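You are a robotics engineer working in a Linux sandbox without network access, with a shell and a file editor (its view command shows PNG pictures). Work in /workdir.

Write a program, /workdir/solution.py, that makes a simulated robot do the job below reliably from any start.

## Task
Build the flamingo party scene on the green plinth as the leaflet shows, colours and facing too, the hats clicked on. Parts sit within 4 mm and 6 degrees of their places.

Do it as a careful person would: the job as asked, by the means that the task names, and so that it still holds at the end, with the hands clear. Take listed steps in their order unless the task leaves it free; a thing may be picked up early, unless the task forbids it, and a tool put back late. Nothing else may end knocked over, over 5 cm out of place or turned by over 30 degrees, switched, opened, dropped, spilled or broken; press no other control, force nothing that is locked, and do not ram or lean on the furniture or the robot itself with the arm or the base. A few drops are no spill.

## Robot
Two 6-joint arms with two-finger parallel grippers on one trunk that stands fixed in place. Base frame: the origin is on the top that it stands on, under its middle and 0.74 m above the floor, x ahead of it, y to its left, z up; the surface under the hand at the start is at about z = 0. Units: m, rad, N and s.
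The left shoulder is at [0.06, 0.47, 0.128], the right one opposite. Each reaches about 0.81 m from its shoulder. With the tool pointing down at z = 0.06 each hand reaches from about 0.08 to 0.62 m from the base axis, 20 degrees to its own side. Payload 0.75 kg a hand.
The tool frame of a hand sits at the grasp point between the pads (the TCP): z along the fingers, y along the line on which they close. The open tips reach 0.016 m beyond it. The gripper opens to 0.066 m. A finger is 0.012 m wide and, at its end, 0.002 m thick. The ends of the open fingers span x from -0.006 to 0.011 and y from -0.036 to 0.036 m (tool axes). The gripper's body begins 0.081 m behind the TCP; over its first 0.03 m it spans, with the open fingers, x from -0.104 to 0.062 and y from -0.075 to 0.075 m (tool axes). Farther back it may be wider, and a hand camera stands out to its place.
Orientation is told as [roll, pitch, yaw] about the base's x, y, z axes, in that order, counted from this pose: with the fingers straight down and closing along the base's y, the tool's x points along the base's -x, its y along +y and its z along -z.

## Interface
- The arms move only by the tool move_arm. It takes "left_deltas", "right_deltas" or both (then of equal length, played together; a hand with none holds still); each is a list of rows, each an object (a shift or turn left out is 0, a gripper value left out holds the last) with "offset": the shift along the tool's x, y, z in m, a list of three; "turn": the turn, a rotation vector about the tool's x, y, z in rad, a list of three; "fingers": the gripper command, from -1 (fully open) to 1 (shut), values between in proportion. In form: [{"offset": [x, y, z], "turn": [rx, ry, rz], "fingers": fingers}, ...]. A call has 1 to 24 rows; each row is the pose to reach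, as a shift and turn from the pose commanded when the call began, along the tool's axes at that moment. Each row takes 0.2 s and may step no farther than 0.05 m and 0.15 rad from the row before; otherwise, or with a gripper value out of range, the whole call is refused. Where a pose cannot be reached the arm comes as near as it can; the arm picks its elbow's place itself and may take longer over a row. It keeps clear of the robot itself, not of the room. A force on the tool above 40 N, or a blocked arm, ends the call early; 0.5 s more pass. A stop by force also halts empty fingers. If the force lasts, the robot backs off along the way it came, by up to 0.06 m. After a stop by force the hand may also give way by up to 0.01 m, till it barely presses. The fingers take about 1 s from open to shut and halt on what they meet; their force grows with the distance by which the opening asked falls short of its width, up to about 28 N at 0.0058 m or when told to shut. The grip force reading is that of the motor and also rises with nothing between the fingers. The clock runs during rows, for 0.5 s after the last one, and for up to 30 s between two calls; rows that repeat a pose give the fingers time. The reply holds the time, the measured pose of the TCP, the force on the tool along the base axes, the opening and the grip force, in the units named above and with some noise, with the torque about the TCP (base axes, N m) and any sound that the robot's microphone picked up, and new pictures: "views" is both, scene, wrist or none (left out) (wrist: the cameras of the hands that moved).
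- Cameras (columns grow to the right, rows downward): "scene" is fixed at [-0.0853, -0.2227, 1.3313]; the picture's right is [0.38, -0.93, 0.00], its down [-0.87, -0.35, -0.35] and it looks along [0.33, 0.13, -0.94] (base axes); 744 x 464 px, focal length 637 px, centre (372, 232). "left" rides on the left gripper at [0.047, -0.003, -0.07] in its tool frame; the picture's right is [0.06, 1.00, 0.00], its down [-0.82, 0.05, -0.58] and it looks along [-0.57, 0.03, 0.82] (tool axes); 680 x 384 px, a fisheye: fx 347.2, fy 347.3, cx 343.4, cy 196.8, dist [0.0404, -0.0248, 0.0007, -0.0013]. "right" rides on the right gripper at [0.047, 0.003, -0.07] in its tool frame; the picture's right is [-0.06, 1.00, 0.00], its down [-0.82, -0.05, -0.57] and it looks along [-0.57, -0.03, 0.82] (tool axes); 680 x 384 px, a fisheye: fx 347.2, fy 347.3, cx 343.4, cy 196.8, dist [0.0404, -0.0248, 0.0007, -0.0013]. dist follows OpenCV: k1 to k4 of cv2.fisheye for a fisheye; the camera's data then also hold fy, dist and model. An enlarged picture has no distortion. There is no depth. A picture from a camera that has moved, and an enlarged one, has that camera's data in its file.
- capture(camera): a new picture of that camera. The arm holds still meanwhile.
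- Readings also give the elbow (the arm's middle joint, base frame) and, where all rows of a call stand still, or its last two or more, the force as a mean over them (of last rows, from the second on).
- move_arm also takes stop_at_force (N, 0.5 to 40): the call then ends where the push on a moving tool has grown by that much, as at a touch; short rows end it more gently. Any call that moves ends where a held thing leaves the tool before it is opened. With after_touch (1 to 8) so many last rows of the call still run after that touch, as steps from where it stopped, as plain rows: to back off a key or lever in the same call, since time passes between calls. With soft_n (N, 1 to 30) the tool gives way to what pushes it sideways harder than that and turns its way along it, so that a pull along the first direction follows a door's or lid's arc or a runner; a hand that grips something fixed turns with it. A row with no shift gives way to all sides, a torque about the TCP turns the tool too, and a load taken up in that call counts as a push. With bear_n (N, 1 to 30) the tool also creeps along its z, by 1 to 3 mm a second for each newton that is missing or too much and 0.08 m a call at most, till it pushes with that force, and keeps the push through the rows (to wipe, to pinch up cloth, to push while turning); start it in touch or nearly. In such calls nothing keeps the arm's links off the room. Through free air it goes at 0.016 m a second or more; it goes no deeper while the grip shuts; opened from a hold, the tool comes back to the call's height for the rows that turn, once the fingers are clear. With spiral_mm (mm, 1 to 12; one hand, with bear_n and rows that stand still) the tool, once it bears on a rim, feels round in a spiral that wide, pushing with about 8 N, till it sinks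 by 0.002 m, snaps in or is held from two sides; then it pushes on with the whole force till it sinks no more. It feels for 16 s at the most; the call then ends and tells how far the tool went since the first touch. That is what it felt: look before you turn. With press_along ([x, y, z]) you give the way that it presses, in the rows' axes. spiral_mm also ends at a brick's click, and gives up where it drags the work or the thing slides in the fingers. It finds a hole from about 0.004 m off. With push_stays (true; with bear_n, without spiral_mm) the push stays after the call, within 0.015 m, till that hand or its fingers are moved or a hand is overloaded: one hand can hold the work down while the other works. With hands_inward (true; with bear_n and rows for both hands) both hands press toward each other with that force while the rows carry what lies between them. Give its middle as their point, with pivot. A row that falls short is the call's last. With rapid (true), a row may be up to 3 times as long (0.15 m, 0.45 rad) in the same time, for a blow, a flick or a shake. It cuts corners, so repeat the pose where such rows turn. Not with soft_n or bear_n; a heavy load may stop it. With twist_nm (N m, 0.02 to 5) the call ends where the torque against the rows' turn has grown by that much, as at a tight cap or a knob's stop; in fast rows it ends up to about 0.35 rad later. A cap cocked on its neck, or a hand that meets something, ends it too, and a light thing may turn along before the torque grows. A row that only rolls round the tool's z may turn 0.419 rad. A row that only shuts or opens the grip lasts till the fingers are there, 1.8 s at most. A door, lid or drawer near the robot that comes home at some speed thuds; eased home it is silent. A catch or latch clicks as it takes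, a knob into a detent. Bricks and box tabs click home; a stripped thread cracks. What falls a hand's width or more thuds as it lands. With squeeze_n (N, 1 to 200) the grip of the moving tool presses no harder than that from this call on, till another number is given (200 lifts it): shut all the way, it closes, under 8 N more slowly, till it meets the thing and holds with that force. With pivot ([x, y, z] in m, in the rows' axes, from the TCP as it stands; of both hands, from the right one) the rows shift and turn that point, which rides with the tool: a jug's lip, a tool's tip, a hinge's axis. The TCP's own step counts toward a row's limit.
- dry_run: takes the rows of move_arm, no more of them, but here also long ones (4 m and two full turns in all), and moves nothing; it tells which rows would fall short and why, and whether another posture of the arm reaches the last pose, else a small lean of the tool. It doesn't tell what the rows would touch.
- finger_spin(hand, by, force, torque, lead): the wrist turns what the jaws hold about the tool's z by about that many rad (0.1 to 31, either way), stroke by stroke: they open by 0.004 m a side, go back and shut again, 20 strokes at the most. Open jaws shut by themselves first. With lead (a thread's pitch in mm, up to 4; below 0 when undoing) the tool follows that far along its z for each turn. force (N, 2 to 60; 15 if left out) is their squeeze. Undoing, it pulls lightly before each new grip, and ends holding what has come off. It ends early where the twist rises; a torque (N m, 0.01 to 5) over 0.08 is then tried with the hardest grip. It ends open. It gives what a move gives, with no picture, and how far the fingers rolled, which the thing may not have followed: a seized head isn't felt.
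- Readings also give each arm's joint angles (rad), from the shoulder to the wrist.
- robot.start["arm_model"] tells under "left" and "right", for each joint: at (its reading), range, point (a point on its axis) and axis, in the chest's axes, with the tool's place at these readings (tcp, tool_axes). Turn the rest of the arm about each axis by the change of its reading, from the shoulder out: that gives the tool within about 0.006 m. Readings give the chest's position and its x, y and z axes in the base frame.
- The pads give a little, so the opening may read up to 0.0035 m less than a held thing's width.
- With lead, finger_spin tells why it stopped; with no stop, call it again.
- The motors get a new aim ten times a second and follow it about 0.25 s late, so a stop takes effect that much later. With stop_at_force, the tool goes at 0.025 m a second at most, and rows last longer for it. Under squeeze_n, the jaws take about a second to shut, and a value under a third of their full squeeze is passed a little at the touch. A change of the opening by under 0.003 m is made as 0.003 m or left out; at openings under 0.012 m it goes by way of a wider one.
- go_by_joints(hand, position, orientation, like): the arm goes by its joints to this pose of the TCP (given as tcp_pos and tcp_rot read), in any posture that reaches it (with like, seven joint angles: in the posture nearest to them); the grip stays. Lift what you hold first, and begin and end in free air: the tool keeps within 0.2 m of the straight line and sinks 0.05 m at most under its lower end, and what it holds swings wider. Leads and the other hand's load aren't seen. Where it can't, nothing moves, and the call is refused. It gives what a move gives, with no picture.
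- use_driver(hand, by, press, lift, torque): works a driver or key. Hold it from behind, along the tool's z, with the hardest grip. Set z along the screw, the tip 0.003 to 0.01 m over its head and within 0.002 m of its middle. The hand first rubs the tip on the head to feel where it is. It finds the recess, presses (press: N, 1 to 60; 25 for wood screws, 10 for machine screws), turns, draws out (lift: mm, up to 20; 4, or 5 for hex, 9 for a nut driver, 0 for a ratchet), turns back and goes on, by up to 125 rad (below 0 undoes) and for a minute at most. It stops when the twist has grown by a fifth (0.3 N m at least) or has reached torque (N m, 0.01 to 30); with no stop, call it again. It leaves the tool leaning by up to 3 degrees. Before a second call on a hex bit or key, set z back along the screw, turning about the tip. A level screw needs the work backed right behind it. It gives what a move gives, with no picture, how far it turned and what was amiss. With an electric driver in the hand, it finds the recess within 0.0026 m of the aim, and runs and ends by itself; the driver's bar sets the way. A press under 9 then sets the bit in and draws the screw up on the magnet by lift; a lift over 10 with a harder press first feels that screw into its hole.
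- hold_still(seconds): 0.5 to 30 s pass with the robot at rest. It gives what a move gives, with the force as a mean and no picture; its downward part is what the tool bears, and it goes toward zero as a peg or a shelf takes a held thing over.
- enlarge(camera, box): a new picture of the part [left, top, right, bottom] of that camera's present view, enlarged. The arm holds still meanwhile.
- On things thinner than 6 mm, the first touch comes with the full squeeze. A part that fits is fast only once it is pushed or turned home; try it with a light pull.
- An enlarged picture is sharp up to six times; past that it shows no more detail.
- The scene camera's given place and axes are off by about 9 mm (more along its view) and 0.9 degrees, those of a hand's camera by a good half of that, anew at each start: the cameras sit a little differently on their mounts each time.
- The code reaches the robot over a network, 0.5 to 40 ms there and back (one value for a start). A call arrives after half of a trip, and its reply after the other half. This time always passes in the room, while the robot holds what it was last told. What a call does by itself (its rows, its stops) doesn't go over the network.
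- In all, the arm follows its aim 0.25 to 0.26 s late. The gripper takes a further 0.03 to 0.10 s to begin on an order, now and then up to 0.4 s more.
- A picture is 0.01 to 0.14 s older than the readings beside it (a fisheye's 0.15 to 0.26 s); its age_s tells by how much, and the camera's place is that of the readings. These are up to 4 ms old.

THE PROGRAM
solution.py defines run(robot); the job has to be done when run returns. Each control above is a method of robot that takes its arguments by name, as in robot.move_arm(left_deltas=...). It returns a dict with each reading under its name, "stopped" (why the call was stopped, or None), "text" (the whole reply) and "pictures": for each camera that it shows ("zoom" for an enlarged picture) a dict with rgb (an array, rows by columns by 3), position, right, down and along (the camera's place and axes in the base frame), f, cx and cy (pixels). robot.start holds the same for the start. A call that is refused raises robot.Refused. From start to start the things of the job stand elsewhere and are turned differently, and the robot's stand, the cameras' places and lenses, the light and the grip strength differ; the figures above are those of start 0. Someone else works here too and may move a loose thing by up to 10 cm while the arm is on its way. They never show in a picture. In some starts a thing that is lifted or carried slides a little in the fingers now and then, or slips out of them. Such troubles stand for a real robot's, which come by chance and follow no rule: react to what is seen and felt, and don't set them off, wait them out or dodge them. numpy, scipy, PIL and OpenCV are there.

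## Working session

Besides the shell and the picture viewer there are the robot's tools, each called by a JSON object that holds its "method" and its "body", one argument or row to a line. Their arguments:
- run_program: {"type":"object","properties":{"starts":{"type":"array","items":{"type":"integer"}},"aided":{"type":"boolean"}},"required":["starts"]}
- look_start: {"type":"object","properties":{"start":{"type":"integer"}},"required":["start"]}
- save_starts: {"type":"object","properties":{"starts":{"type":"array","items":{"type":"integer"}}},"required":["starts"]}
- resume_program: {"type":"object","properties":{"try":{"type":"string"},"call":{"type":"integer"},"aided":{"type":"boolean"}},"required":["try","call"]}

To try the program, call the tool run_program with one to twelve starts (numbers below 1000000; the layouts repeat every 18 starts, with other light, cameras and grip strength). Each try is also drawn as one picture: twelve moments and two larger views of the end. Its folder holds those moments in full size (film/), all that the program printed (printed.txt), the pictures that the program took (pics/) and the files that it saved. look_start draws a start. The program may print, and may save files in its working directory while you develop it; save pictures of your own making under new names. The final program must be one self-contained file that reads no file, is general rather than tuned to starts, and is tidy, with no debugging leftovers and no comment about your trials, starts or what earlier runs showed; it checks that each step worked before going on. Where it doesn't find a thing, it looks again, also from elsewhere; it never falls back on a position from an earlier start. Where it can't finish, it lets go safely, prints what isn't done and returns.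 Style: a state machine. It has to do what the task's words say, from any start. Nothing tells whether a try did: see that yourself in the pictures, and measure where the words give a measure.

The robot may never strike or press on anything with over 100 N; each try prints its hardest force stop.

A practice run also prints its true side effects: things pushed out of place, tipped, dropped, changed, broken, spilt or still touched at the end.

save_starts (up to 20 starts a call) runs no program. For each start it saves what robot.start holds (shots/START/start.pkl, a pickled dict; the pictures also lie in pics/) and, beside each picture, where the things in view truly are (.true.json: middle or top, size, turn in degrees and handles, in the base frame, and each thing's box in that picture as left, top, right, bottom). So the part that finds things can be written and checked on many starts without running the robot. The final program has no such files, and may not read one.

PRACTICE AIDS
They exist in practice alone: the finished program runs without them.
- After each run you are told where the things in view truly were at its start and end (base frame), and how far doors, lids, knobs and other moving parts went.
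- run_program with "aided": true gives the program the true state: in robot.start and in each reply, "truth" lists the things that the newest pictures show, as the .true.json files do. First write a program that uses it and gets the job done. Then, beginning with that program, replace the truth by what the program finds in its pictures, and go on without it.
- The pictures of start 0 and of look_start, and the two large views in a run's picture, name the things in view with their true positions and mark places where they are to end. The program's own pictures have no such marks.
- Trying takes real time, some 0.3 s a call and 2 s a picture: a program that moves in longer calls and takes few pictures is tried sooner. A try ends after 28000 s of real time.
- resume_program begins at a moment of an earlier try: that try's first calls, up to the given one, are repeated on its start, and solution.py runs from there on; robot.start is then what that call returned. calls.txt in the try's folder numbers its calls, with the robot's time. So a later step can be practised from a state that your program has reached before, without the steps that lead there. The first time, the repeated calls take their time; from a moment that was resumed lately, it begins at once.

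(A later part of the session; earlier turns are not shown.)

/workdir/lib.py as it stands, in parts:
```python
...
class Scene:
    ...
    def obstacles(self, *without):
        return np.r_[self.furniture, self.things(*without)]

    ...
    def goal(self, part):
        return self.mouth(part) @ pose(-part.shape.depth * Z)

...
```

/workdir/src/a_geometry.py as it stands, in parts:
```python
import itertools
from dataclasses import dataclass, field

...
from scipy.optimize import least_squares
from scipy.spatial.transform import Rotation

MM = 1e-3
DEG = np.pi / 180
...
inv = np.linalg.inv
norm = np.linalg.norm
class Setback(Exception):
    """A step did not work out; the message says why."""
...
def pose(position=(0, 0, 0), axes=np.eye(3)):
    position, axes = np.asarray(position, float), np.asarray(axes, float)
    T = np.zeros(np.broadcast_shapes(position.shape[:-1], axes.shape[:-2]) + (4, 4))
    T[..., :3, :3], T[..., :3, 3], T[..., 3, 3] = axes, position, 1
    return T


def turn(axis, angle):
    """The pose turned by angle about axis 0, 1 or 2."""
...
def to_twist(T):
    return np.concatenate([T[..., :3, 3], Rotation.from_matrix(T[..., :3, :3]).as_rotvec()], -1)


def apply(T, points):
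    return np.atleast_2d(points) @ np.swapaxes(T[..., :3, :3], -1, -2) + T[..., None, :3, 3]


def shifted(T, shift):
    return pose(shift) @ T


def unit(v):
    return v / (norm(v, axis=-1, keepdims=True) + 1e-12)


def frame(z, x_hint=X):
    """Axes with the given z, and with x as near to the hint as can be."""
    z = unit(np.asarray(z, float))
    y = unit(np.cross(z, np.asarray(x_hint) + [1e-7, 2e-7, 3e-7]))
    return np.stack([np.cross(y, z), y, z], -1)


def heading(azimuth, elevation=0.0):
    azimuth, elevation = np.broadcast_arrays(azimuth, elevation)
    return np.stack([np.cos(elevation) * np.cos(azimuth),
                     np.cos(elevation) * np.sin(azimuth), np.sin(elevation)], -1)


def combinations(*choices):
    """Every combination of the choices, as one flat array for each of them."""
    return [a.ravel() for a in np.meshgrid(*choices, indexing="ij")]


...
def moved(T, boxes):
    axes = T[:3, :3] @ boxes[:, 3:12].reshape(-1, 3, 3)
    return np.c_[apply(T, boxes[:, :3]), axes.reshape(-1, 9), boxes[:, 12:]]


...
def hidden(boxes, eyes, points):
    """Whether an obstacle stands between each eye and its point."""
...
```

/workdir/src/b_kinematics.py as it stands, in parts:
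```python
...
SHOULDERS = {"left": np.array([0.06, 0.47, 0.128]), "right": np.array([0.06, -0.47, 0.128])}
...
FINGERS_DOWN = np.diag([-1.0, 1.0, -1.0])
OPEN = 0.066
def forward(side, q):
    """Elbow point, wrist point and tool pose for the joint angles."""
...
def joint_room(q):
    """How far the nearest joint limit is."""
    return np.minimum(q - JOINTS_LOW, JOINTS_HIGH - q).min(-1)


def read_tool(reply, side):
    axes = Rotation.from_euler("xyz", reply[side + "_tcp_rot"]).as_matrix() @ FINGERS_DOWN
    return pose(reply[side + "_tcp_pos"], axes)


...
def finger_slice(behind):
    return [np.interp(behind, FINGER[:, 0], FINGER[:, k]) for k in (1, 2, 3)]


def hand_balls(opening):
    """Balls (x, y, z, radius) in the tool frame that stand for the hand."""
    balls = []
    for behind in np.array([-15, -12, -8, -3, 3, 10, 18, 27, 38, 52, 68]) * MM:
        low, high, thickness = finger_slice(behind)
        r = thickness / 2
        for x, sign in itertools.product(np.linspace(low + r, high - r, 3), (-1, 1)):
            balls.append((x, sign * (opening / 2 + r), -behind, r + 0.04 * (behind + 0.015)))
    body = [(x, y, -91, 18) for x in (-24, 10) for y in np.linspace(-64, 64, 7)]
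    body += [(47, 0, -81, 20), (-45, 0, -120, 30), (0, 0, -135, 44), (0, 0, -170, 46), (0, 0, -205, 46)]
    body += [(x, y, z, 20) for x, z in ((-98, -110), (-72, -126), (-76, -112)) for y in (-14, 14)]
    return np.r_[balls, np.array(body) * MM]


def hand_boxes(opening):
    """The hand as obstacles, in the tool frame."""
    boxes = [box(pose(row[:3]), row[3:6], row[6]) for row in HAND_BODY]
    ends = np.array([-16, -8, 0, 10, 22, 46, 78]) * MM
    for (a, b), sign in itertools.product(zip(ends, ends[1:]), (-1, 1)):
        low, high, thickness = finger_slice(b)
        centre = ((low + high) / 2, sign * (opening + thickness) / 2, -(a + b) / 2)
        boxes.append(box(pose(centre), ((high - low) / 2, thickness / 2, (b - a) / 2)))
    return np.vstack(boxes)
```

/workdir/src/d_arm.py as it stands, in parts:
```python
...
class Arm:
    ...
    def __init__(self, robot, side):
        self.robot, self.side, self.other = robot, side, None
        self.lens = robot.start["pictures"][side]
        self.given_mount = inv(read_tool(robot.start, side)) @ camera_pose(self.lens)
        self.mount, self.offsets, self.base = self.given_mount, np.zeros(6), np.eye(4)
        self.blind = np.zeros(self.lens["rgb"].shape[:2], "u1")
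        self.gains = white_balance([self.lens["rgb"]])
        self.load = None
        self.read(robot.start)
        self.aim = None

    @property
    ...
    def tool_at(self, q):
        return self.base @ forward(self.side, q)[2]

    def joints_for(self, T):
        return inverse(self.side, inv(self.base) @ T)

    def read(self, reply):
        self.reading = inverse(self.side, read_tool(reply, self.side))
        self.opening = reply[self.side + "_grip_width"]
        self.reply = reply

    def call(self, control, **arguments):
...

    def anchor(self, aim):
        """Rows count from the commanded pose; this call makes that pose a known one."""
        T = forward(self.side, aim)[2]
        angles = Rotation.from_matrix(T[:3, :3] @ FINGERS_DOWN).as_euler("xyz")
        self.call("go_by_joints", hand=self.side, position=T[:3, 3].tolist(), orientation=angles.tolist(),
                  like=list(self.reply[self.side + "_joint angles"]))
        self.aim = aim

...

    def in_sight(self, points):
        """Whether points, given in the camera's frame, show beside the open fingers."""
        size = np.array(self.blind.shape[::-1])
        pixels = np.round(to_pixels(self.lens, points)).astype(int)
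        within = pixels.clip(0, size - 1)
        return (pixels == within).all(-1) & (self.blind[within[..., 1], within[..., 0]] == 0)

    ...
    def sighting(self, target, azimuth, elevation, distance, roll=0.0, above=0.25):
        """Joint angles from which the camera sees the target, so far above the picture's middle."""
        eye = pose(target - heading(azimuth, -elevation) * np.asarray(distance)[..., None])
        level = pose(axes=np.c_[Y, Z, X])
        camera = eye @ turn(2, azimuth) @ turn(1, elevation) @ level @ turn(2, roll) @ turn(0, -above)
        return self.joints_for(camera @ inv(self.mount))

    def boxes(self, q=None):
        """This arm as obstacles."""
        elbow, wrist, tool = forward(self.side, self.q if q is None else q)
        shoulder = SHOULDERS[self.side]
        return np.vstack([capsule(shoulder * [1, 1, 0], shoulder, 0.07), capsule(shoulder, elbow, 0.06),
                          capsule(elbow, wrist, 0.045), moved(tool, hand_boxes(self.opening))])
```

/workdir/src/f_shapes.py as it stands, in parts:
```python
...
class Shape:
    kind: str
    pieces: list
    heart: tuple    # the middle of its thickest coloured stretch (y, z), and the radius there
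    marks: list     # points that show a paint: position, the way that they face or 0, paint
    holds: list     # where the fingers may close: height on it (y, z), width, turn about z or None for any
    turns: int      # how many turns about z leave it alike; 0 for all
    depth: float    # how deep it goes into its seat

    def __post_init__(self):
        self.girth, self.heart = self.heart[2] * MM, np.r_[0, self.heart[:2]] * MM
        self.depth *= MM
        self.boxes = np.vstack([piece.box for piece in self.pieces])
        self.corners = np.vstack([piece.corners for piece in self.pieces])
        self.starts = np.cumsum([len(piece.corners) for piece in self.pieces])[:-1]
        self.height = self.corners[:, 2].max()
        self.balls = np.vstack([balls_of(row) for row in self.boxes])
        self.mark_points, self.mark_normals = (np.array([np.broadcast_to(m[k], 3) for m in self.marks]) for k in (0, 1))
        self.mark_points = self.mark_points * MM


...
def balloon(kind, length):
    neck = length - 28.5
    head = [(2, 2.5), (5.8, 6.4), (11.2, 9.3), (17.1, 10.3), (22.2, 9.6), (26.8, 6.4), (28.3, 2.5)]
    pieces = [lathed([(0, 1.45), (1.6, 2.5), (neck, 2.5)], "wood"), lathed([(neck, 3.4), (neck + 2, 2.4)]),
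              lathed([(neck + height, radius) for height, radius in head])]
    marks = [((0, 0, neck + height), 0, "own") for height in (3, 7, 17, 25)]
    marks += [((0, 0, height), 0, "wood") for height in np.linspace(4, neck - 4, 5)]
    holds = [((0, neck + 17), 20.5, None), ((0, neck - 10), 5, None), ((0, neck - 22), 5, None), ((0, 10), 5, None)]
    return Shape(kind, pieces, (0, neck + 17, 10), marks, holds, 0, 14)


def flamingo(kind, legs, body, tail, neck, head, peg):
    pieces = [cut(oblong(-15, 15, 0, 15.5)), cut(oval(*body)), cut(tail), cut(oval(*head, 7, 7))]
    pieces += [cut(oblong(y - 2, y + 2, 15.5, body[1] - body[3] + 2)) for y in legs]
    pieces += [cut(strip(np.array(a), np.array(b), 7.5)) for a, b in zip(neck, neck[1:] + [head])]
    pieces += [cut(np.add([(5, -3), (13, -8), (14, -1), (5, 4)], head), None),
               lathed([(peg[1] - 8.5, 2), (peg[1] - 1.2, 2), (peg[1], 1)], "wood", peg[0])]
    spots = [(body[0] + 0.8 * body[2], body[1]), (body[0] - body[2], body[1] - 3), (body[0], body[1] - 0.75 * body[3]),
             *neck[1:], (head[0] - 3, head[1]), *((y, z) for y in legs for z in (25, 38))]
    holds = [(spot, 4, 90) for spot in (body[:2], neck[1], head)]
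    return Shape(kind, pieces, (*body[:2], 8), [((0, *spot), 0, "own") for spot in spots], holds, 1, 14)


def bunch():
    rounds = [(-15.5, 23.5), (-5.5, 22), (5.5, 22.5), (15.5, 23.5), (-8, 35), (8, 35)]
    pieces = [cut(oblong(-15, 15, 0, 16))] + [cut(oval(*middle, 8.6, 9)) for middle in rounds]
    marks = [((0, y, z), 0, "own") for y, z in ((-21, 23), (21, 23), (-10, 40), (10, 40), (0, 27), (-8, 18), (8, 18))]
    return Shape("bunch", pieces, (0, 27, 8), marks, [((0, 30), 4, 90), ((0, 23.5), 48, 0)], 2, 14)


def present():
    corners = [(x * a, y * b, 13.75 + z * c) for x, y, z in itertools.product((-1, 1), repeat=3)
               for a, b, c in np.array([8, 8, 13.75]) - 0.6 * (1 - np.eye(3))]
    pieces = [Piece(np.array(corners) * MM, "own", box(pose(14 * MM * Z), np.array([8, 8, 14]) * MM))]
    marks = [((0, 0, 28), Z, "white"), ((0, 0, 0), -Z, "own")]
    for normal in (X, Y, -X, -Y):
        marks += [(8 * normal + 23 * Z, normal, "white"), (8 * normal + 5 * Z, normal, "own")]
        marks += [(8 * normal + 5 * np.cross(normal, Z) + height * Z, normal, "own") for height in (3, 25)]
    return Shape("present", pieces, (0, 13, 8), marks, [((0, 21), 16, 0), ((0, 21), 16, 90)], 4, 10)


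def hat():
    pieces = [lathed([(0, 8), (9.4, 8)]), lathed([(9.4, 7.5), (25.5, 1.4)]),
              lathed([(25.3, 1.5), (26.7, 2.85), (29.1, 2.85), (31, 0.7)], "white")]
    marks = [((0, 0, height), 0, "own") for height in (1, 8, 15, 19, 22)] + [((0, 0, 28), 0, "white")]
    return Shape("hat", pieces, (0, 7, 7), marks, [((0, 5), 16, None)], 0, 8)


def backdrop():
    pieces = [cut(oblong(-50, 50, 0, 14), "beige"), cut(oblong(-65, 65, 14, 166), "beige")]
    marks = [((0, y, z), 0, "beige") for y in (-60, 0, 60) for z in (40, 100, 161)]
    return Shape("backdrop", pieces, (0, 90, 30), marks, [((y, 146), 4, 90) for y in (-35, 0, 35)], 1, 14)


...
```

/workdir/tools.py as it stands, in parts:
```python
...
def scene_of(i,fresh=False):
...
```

```bash
cd /workdir && python3 - <<'E'
p='/workdir/src/b_kinematics.py';s=open(p).read()
a=s.index('def hand_balls(');b=s.index('def hand_boxes(')
s=s[:a]+'''@functools.cache
def hand_balls(opening):
    """Balls (x, y, z, radius) in the tool frame that stand for the hand, with more to spare farther back."""
    balls = []
    for behind in np.array([-15, -12, -8, -3, 3, 10, 18, 27, 38, 52, 68]) * MM:
        low, high, thickness = finger_slice(behind)
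        r = thickness / 2 + 0.025 * (behind + 0.015)
        for x, sign in itertools.product(np.linspace(low + thickness / 2, high - thickness / 2, 3), (-1, 1)):
            balls.append((x, sign * (opening / 2 + r), -behind, r))
    body = [(x, y, -91, 21) for x in (-22, 10) for y in np.linspace(-62, 62, 7)]
    body += [(47, 0, -81, 23)] + [(x, y, z, 23) for x, z in ((-98, -110), (-72, -126), (-76, -112)) for y in (-14, 14)]
    body += [(-45, 0, -120, 32), (0, 0, -135, 46), (0, 0, -170, 48), (0, 0, -205, 48)]
    return np.r_[balls, np.array(body) * MM]


'''+s[b:]
s=s.replace('''def read_tool(''','''def friction_lag(side, q, way):
    """How far a joint's aim lies beyond it after a move forward (way 1) or back (-1); 0 gives the middle."""
    reach = norm(forward(side, q)[2][..., :2, 3] - SHOULDERS[side][:2], axis=-1)
    forth = np.array([3.0, -2.5, 0.0, 3.0, 3.5, 3.5]) * MM
    back = -np.array([3.0, 10.0, 13.0, 3.0, 3.3, 3.2]) * MM - np.multiply.outer(reach, [0, 0.04, 0, 0, 0, 0])
    return (forth + back) / 2 + way * (forth - back) / 2


def read_tool(''')
open(p,'w').write(s)
p='/workdir/src/a_geometry.py';s=open(p).read()
s=s.replace('import itertools\nfrom dataclasses import dataclass, field','import functools\nimport itertools\nfrom dataclasses import dataclass')
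s=s.replace('from scipy.spatial.transform','from scipy.sparse.csgraph import dijkstra\nfrom scipy.spatial.transform')
open(p,'w').write(s)

p='/workdir/src/d_arm.py';s=open(p).read()
a=s.index('    def anchor(');b=s.index('    def in_sight(')
s=s[:a]+'''    def anchor(self):
        """Rows count from the commanded pose; this call makes that pose a known one."""
        aim = self.reading + friction_lag(self.side, self.reading, 0)
        T = forward(self.side, aim)[2]
        angles = Rotation.from_matrix(T[:3, :3] @ FINGERS_DOWN).as_euler("xyz")
        self.call("go_by_joints", hand=self.side, position=T[:3, 3].tolist(), orientation=angles.tolist(),
                  like=list(self.reply[self.side + "_joint angles"]))
        self.aim = aim

    def aim_for(self, q, way):
        return q - self.offsets + friction_lag(self.side, q, way)

    def steps(self, a, b, pace=1.0):
        """Aims from a to b, as far apart as rows may be."""
        for n in itertools.count(1):
            aims = np.linspace(a, b, n + 1)
            T = forward(self.side, aims)[2]
            shift, spin = norm(to_twist(inv(T[:-1]) @ T[1:]).reshape(-1, 2, 3), axis=2).max(0)
            if shift < 0.048 * pace and spin < 0.145 * pace:
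                return list(aims[1:])

    def move(self, twists, **options):
        """One call of rows, given as twists from the commanded pose."""
        rows = [{"offset": t[:3].tolist(), "turn": t[3:].tolist()} for t in twists]
        return self.call("move_arm", **{self.side + "_deltas": rows}, **options)

    def send(self, aims, **options):
        """Plays the aims as rows. If the arm is stopped on the way, the commanded pose is lost."""
        for i in range(0, len(aims), 24):
            twists = to_twist(inv(forward(self.side, self.aim)[2]) @ forward(self.side, aims[i:i + 24])[2])
            self.aim = None
            reply = self.move(twists, **options)
            if reply["stopped"] or "out of reach" in reply["text"]:
                raise Setback(f"the {self.side} arm was stopped: {reply['stopped'] or 'out of reach'}")
            self.aim = aims[i:i + 24][-1]

    def follow(self, *legs, pace=1.0, hold=1):
        """Moves through legs of joint angles, pausing after each so as not to cut the corner."""
        if self.aim is None:
            self.anchor()
        aims, start = [self.aim], self.q
        for leg in map(np.atleast_2d, legs):
            for q in leg:
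                aims += self.steps(aims[-1], self.aim_for(q, np.clip((q - start) / 0.005, -1, 1)), pace)
            aims, start = aims + aims[-1:], leg[-1]
        self.send(aims[1:-1] + aims[-1:] * hold)

    def grip(self, opening):
        """Opens the fingers so wide; 0 shuts them with all their force."""
        row = {"fingers": float(np.clip(1 - 2 * opening / OPEN, -1, 1))}
        self.call("move_arm", **{self.side + "_deltas": [row] * 2})

'''+s[b:]
s=s.replace('''        self.load = None
        self.read(robot.start)
        self.aim = None
''','''        self.aim = None     # the commanded joint angles, while they are known
        self.read(robot.start)
''')
s=s.replace('''moved(tool, hand_boxes(self.opening))])''','''moved(self.base @ tool, hand_boxes(self.opening))])''')
open(p,'w').write(s)
E
cat > src/i_planning.py <<'E'
# ---------------------------------------------------------------- planning

FREE = 14 * MM      # the room that a hand keeps in transit
RANDOM = np.random.default_rng(0)


@dataclass
class Hand:
    """An arm with its fingers so far open, carrying balls (in the tool frame) past obstacles."""
    arm: Arm
    obstacles: np.ndarray
    opening: float = OPEN
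    load: np.ndarray = None

    def gaps(self, q, horizon=0.025):
        """The room around each ball of the hand and the forearm; none where the joints can't go."""
        q = np.atleast_2d(q)
        balls = hand_balls(round(self.opening, 3))
        room = np.full((len(q), len(balls) + 6), -1.0)
        able = joint_room(q - self.arm.offsets) > 0
        elbow, wrist, tool = forward(self.arm.side, q[able])
        centres = apply(self.arm.base @ tool, balls[:, :3])
        forearm = np.linspace(elbow, wrist, 6, axis=1)[:, :5]
        offsets, along = centres[:, -25:-4] - wrist[:, None], unit(elbow - wrist)[:, None]
        own = norm(offsets - along * np.maximum(np.sum(offsets * along, -1, keepdims=True), 0), axis=-1)
        others = gaps(self.arm.other.boxes(), centres, balls[:, 3] + 0.012, horizon)
        room[able] = np.c_[np.minimum(gaps(self.obstacles, centres, balls[:, 3], horizon), others),
                           gaps(np.r_[self.obstacles, self.arm.other.boxes()], forearm, 0.05, horizon),
                           np.where((own - balls[-25:-4, 3]).min(1) > 0.04, horizon, -1)]
        return room

    def load_gaps(self, q, obstacles):
        if self.load is None:
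            return np.full(len(q), 1.0)
        return gaps(obstacles, apply(self.arm.tool_at(q), self.load[:, :3]), self.load[:, 3]).min(1)

    def room(self, q):
        q = np.atleast_2d(q)
        return np.minimum(self.gaps(q).min(1), self.load_gaps(q, np.r_[self.obstacles, self.arm.other.boxes()]))

    def way_out(self, T, rise=0.0):
        """Joint angles from the tool pose straight up by the rise, then straight on into free air."""
        ways = []
        for direction in (Z, -T[:3, 2], unit(Z - T[:3, 2])):
            distances = np.arange(0, 0.22, 0.008)[:, None]
            shifts = np.minimum(distances, rise) * Z + np.maximum(distances - rise, 0) * direction
            q = self.arm.joints_for(shifted(T, shifts))
            hand, load = self.gaps(q).min(1), self.load_gaps(q, self.obstacles)
            free = np.flatnonzero((np.minimum(hand, load) > FREE + 3 * MM) & (distances[:, 0] > 0.03))
            if len(free) and np.abs(np.diff(q[:free[0] + 1], axis=0)).max() < 0.2:
                end = free[0] + 1
                rising = distances[:end, 0] <= rise
                tight = np.minimum(hand[:end], np.where(rising, 1, load[:end]))
                if tight.min() > min(hand[0], 2 * MM) - 1 * MM:
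                    ways.append((np.exp(-tight / (4 * MM)).sum() + 0.03 * end, q[:end]))
        return min(ways, key=lambda way: way[0])[1] if ways else None

    def passable(self, a, b):
        count = 3 + int(np.abs(b - a) @ [0.7, 0.7, 0.5, 0.25, 0.3, 0.12] / 0.014)
        room = self.room(np.linspace(a, b, count))
        from_end = np.minimum(np.arange(count), np.arange(count)[::-1])
        return (room > np.minimum(FREE, min(room[0], room[-1]) - 2 * MM + 1.5 * MM * from_end))[1:-1].all()

    def route(self, start, goal):
        """Corners of a free path in joint space, found by lazy search among likely and random stops."""
        if self.passable(start, goal):
            return [goal]
        ends = np.array([start, goal])
        shifts = np.array([Z * h for h in (0.04, 0.09, 0.16)] + [(-0.06, 0, 0.05)])[:, None]
        stops = np.vstack([*self.arm.joints_for(shifted(self.arm.tool_at(ends), shifts)), rest_joints(self.arm),
                           *(q + [0, -back, 0, 0, 0, 0] for q in (start, goal, ends.mean(0)) for back in (0.25, 0.6))])
        nodes, verdicts = ends, {(0, 1): False}
        for _ in range(4):
            nodes = np.r_[nodes, stops[self.room(stops) > FREE]]
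            lengths = (np.abs(nodes[:, None] - nodes) * [3, 3, 2, 1, 1, 1]).max(-1) + 0.3
            for _ in range(40):
                for edge in (edge for edge, good in verdicts.items() if not good):
                    lengths[edge] = lengths[edge[::-1]] = np.inf
                before = dijkstra(lengths, indices=1, return_predecessors=True)[1]
                path = [0]
                while before[path[-1]] >= 0:
                    path.append(before[path[-1]])
                if path[-1] != 1:
                    break
                for edge in map(tuple, np.sort(np.c_[path[:-1], path[1:]])):
                    if edge not in verdicts:
                        verdicts[edge] = self.passable(*nodes[list(edge)])
                    if not verdicts[edge]:
                        break
                else:
                    return list(nodes[path[1:]])
            stops = nodes[RANDOM.integers(len(nodes), size=16)] + RANDOM.normal(0, 0.25, (16, 6))
        return None

    def go(self, goal, *then, hold=1):
        route = self.route(self.arm.q, goal)
        if route is None:
            raise Setback(f"the {self.arm.side} arm found no free path")
        self.arm.follow(*route, *then, hold=hold)


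def rest_joints(arm):
    return arm.joints_for(pose(SHOULDERS[arm.side] * [1, 0.9, 0] + [0.17, 0, 0.3], FINGERS_DOWN))


def viewpoints(arm, obstacles, sights, screens, elevations, distances, count=2):
    """Joint angles from which the hand's camera sees the sights past the screens, from several sides."""
    azimuth, elevation, distance, roll = combinations(np.arange(0, 360, 15) * DEG, np.array(elevations) * DEG,
                                                      distances, (0, -0.7, 0.7))
    q = arm.sighting(sights.mean(0), azimuth, elevation, distance, roll)
    able = np.flatnonzero(joint_room(q - arm.offsets) > 0.05)
    hand = Hand(arm, obstacles)
    able = able[hand.room(q[able]) > FREE + 4 * MM]
    q, rays = q[able], heading(azimuth, -elevation)[able]
    eyes = (arm.tool_at(q) @ arm.mount)[:, None, :3, 3]
    shown = 1 - hidden(np.r_[screens, arm.other.boxes()], eyes, sights + 3 * MM * unit(eyes - sights)).mean(1)
    cost = (6 * (1 - shown) + 4 * distance[able] + 0.3 * np.abs(roll[able]) + np.where(shown < 0.3, 50, 0)
            + 1.5 * np.abs(elevation[able] - elevations[0] * DEG) + 0.3 * np.exp(-joint_room(q) / 0.2))
    crossing = norm(np.cross(rays[:, None], rays), axis=-1)
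    travel = 0.25 * np.abs(q[:, None] - q).max(-1)
    pairs = cost[:, None] + cost + travel + 0.12 * np.abs(q - arm.q).max(-1)[:, None] + 1.2 / (crossing + 0.05)
    for _ in range(6):
        if not len(q) or pairs.min() > 40:
            break
        i, j = np.unravel_index(pairs.argmin(), pairs.shape)
        first = hand.route(arm.q, q[i])
        if first and hand.route(q[i], q[j]):
            return [q[i], q[j]][:count]
        alike = np.abs(q - q[j if first else i]).max(1) < 0.25
        pairs[alike], pairs[:, alike] = np.inf, np.inf
    raise Setback(f"the {arm.side} hand found nowhere to look from")


@dataclass
class Grip:
    arm: Arm
    G: np.ndarray       # the tool's pose in the part's frame
    width: float
    opening: float
    cost: float = 0.0

    def hand(self, obstacles, shape=None):
        """The hand with open fingers, or with the part between them."""
        if shape is None:
            return Hand(self.arm, obstacles, self.opening)
        return Hand(self.arm, obstacles, self.width, np.c_[apply(inv(self.G), shape.balls[:, :3]), shape.balls[:, 3]])


def strain(hand, T):
    """How awkward each tool pose is; infinite where the hand can't be."""
    q = hand.arm.joints_for(T.reshape(-1, 4, 4))
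    room = hand.gaps(q, 0.016)
    spare = np.where(hand_balls(OPEN)[:, 2] > 0, 1.5 * MM, 4 * MM)
    cost = (0.4 * np.exp(-room[:, :len(spare)].clip(0) / spare).sum(1) + 2 * np.exp(-joint_room(q).clip(0) / 0.12)
            + 0.6 * (1 + T[..., 2, 2].ravel()) + 0.15 * np.abs(q[:, 5]) + 1.5 * np.exp((0.45 - q[:, 2]) / 0.3))
    return np.where(room.min(1) > 0, cost, np.inf).reshape(T.shape[:-2])


def seated_poses(goal, shape):
    turns = shape.turns or 24
    return goal @ turn(2, np.arange(turns) * 2 * np.pi / turns)


def grips(arm, shape, T, obstacles, goal=None):
    """The ways to hold a part that lies at T, the best first; given a goal, only those that can seat it there."""
    found = []
    for rank, (spot, width, spin) in enumerate(shape.holds):
        spins = np.arange(0, 360, 15) if spin is None else np.array([spin, spin + 180])
        width, tips = width * MM, (13, 9, 6) if width > 10 else (13, 7, 4, 2.5)
        spin, tilt, tip = np.meshgrid(spins * DEG, np.arange(-100, 101, 10) * DEG, np.array(tips) * MM, indexing="ij")
        G = (pose(np.r_[0, spot] * MM) @ turn(2, spin) @ turn(1, tilt) @ pose(axes=FINGERS_DOWN)
             @ pose((tip - 16 * MM)[..., None] * Z - 2.5 * MM * X))
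        balls = hand_balls(round(width, 3))
        fits = gaps(shape.boxes, apply(G[0], balls[:, :3]), balls[:, 3], 0.002).min(-1) > -1 * MM
        level = np.abs((T @ G)[..., 2, 1])
        usable = fits & (level < 0.55) & ((T @ G)[..., 2, 2] < 0.1)
        hand = Hand(arm, obstacles, width + 7 * MM)
        cost = np.full(spin.shape, np.inf)
        cost[usable] = strain(hand, T @ G[usable])
        cost += 2 * level + 0.25 * (13 - tip / MM) + shape.grip_cost(rank)
        if goal is not None:
            for j, k in np.argwhere(np.isfinite(cost).any(0)):
                starts = G[:1 if shape.turns != 1 else 2, j, k]
                cost[:, j, k] += strain(hand, seated_poses(goal, shape)[:, None] @ starts).min(0)
        found += [Grip(arm, G[i], width, width + 7 * MM, cost[i]) for i in zip(*np.nonzero(np.isfinite(cost)))]
    return sorted(found, key=lambda grip: grip.cost)


E
python3 - <<'E'
p='/workdir/src/i_planning.py';s=open(p).read()
a=s.index('        if goal is not None:');b=s.index('        found += [Grip')
s=s[:a]+'''        if goal is not None:
            wanted = np.isfinite(cost).any(0)
            seating = strain(hand, seated_poses(goal, shape)[:, None, None] @ G[:1 + (shape.turns == 1), wanted])
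            cost[:, wanted] += seating.min(0)
'''+s[b:]
s=s.replace('shape.grip_cost(rank)','penalty').replace('for rank, (spot, width, spin) in enumerate(shape.holds):','for spot, width, spin, penalty in shape.holds:')
s=s.replace('''    for spot, width''','''    for spot, width''')
open(p,'w').write(s)
p='/workdir/src/f_shapes.py';s=open(p).read()
s=s.replace("height on it (y, z), width, turn about z or None for any","place (y, z), width, turn about z or None for any, cost")
s=s.replace("[((0, neck + 17), 20.5, None), ((0, neck - 10), 5, None), ((0, neck - 22), 5, None), ((0, 10), 5, None)]","[((0, neck + 17), 20.5, None, 0)] + [((0, height), 5, None, 2) for height in (neck - 10, neck - 22, 10)]")
s=s.replace("[(spot, 4, 90) for spot in (body[:2], neck[1], head)]","[(spot, 4, 90, cost) for spot, cost in ((body[:2], 0), (neck[1], 1.5), (head, 2))]")
s=s.replace("[((0, 30), 4, 90), ((0, 23.5), 48, 0)]","[((0, 31), 4, 90, 0), ((0, 23.5), 48, 0, 4)]")
s=s.replace("[((0, 21), 16, 0), ((0, 21), 16, 90)]","[((0, 22), 16, 0, 0), ((0, 22), 16, 90, 0)]").replace("[((0, 5), 16, None)]","[((0, 5), 16, None, 0)]")
s=s.replace("[((y, 146), 4, 90) for y in (-35, 0, 35)]","[((y, 140), 4, 90, abs(y) / 20) for y in (-35, 0, 35)]")
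open(p,'w').write(s)
E
cat > t.py <<'E'
from tools import *
for i in map(int,sys.argv[1:]):
    A,V,S,tr=scene_of(i);t=time.time()
    for a in A.values(): a.reading=rest_joints(a)-a.offsets
    S.parts[-1].T=S.plinth@pose((.1645,.235,-.018));out=[]
    for p in S.parts:
        if p.T is not None:
            obs=S.obstacles(p);T=p.T
            if p.shape.turns==0 and T[2,2]<.95: T=pose(T[:3,3],frame(T[:3,2],-Z))
            gs=sorted(sum((grips(a,p.shape,T,obs,S.goal(p)) for a in A.values()),[]),key=lambda g:g.cost)
            nm=p.colour[:2]+p.shape.kind[:2].upper()
            if gs:
                g=gs[0];out.append('%s %s%.0f a%.0f w%.0f'%(nm,g.arm.side[0],g.cost,np.degrees(np.arccos(-g.G[2,2])),g.width*1000))
            else:
                gs=sorted(sum((grips(a,p.shape,T,obs) for a in A.values()),[]),key=lambda g:g.cost)
                out.append(nm+(' RE%.0f'%gs[0].cost if gs else ' NONE'))
        p.T=S.goal(p)
    print(i,round(time.time()-t,1),'|'.join(out if i==0 else out[:2]+out[5:9]+out[11:13]),flush=True)
E
export OMP_NUM_THREADS=1 OPENBLAS_NUM_THREADS=1; (python3 t.py 0 1 2 3 4 5 6 7 8 > a.txt 2>&1 & python3 t.py 9 10 11 12 13 14 15 16 17 > b.txt 2>&1; wait); cat a.txt b.txt
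```

```text
0 2.5 tePR r3 a0 w16|blPR r3 a0 w16|piBU l2 a10 w4|yeBU l4 a30 w4|puBU l2 a20 w4|piSH RE5|yeSH RE5|orSH RE4|puSH r3 a60 w20|piFL l4 a10 w4|orFL l5 a20 w4|yeHA l6 a100 w16|teHA l6 a80 w16|puTA r1 a20 w20|yeTA r2 a30 w20|orTA r1 a10 w20|piTA r1 a10 w20|beBA l2 a30 w4
1 2.5 tePR r3 a0 w16|blPR r3 a10 w16|piSH RE7|yeSH RE4|orSH r4 a70 w20|puSH r4 a40 w20|yeHA NONE|teHA l5 a80 w16
2 2.4 tePR r3 a0 w16|blPR r3 a0 w16|piSH r6 a80 w20|yeSH r4 a80 w20|orSH r4 a50 w20|puSH r4 a50 w20|yeHA l5 a80 w16|teHA l5 a90 w16
3 2.6 tePR RE4|blPR r3 a0 w16|piSH r4 a70 w20|yeSH r3 a60 w20|orSH RE7|puSH r9 a60 w5|yeHA NONE|teHA l8 a60 w16
4 2.4 tePR r3 a0 w16|blPR r3 a0 w16|piSH r4 a60 w20|yeSH r4 a70 w20|orSH r12 a50 w5|puSH r9 a70 w5|yeHA l5 a80 w16|teHA l5 a80 w16
5 2.9 tePR r3 a0 w16|blPR r3 a10 w16|piSH RE4|yeSH r1 a20 w20|orSH r10 a50 w5|puSH r3 a50 w20|yeHA l5 a70 w16|teHA NONE
6 2.5 blPR r3 a0 w16|piBU l2 a10 w4|yeSH l8 a80 w20|orSH r4 a70 w20|puSH r4 a80 w20|piFL l4 a10 w4|teHA l5 a80 w16|puTA r1 a20 w20
7 2.8 tePR r3 a0 w16|blPR r6 a50 w16|piSH r4 a60 w20|yeSH RE3|orSH r6 a80 w20|puSH r4 a60 w20|yeHA l5 a80 w16|teHA l6 a80 w16
8 2.6 tePR RE4|blPR r3 a0 w16|piSH r8 a50 w5|yeSH r4 a50 w20|orSH r4 a50 w20|puSH r6 a80 w20|yeHA NONE|teHA l5 a80 w16
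9 2.5 tePR r3 a0 w16|blPR r3 a0 w16|piSH r4 a40 w20|yeSH RE7|orSH r5 a80 w20|puSH r5 a90 w20|yeHA l4 a80 w16|teHA l6 a90 w16
10 2.6 blPR r3 a0 w16|piBU l2 a10 w4|yeSH RE4|orSH r4 a60 w20|puSH r11 a70 w5|piFL l4 a10 w4|teHA NONE|puTA r1 a20 w20
11 2.7 tePR r3 a0 w16|blPR r3 a0 w16|piSH r1 a20 w20|yeSH r6 a80 w20|orSH RE2|puSH r9 a60 w5|yeHA l5 a60 w16|teHA NONE
12 2.5 tePR r3 a0 w16|blPR r3 a0 w16|piSH r6 a80 w20|yeSH r6 a80 w20|orSH RE5|puSH RE8|yeHA l5 a80 w16|teHA NONE
13 2.8 blPR r3 a0 w16|piBU l2 a10 w4|yeSH RE8|orSH r6 a80 w20|puSH r5 a90 w20|piFL l4 a10 w4|teHA NONE|puTA r1 a20 w20
14 2.5 tePR r3 a0 w16|blPR r3 a20 w16|piSH r4 a70 w20|yeSH RE3|orSH r5 a40 w20|puSH l4 a60 w20|yeHA l5 a90 w16|teHA NONE
15 2.6 tePR r3 a0 w16|blPR r3 a0 w16|piSH r1 a20 w20|yeSH RE6|orSH r4 a50 w20|puSH r4 a60 w20|yeHA l5 a90 w16|teHA NONE
16 2.7 tePR r3 a0 w16|blPR r3 a0 w16|piSH r5 a60 w20|yeSH r6 a60 w20|orSH RE3|puSH r4 a80 w20|yeHA NONE|teHA RE3
17 2.7 tePR r3 a0 w16|blPR r3 a0 w16|piSH r10 a50 w5|yeSH r4 a50 w20|orSH r11 a50 w5|puSH r1 a0 w20|yeHA l5 a80 w16|teHA r5 a90 w16
```

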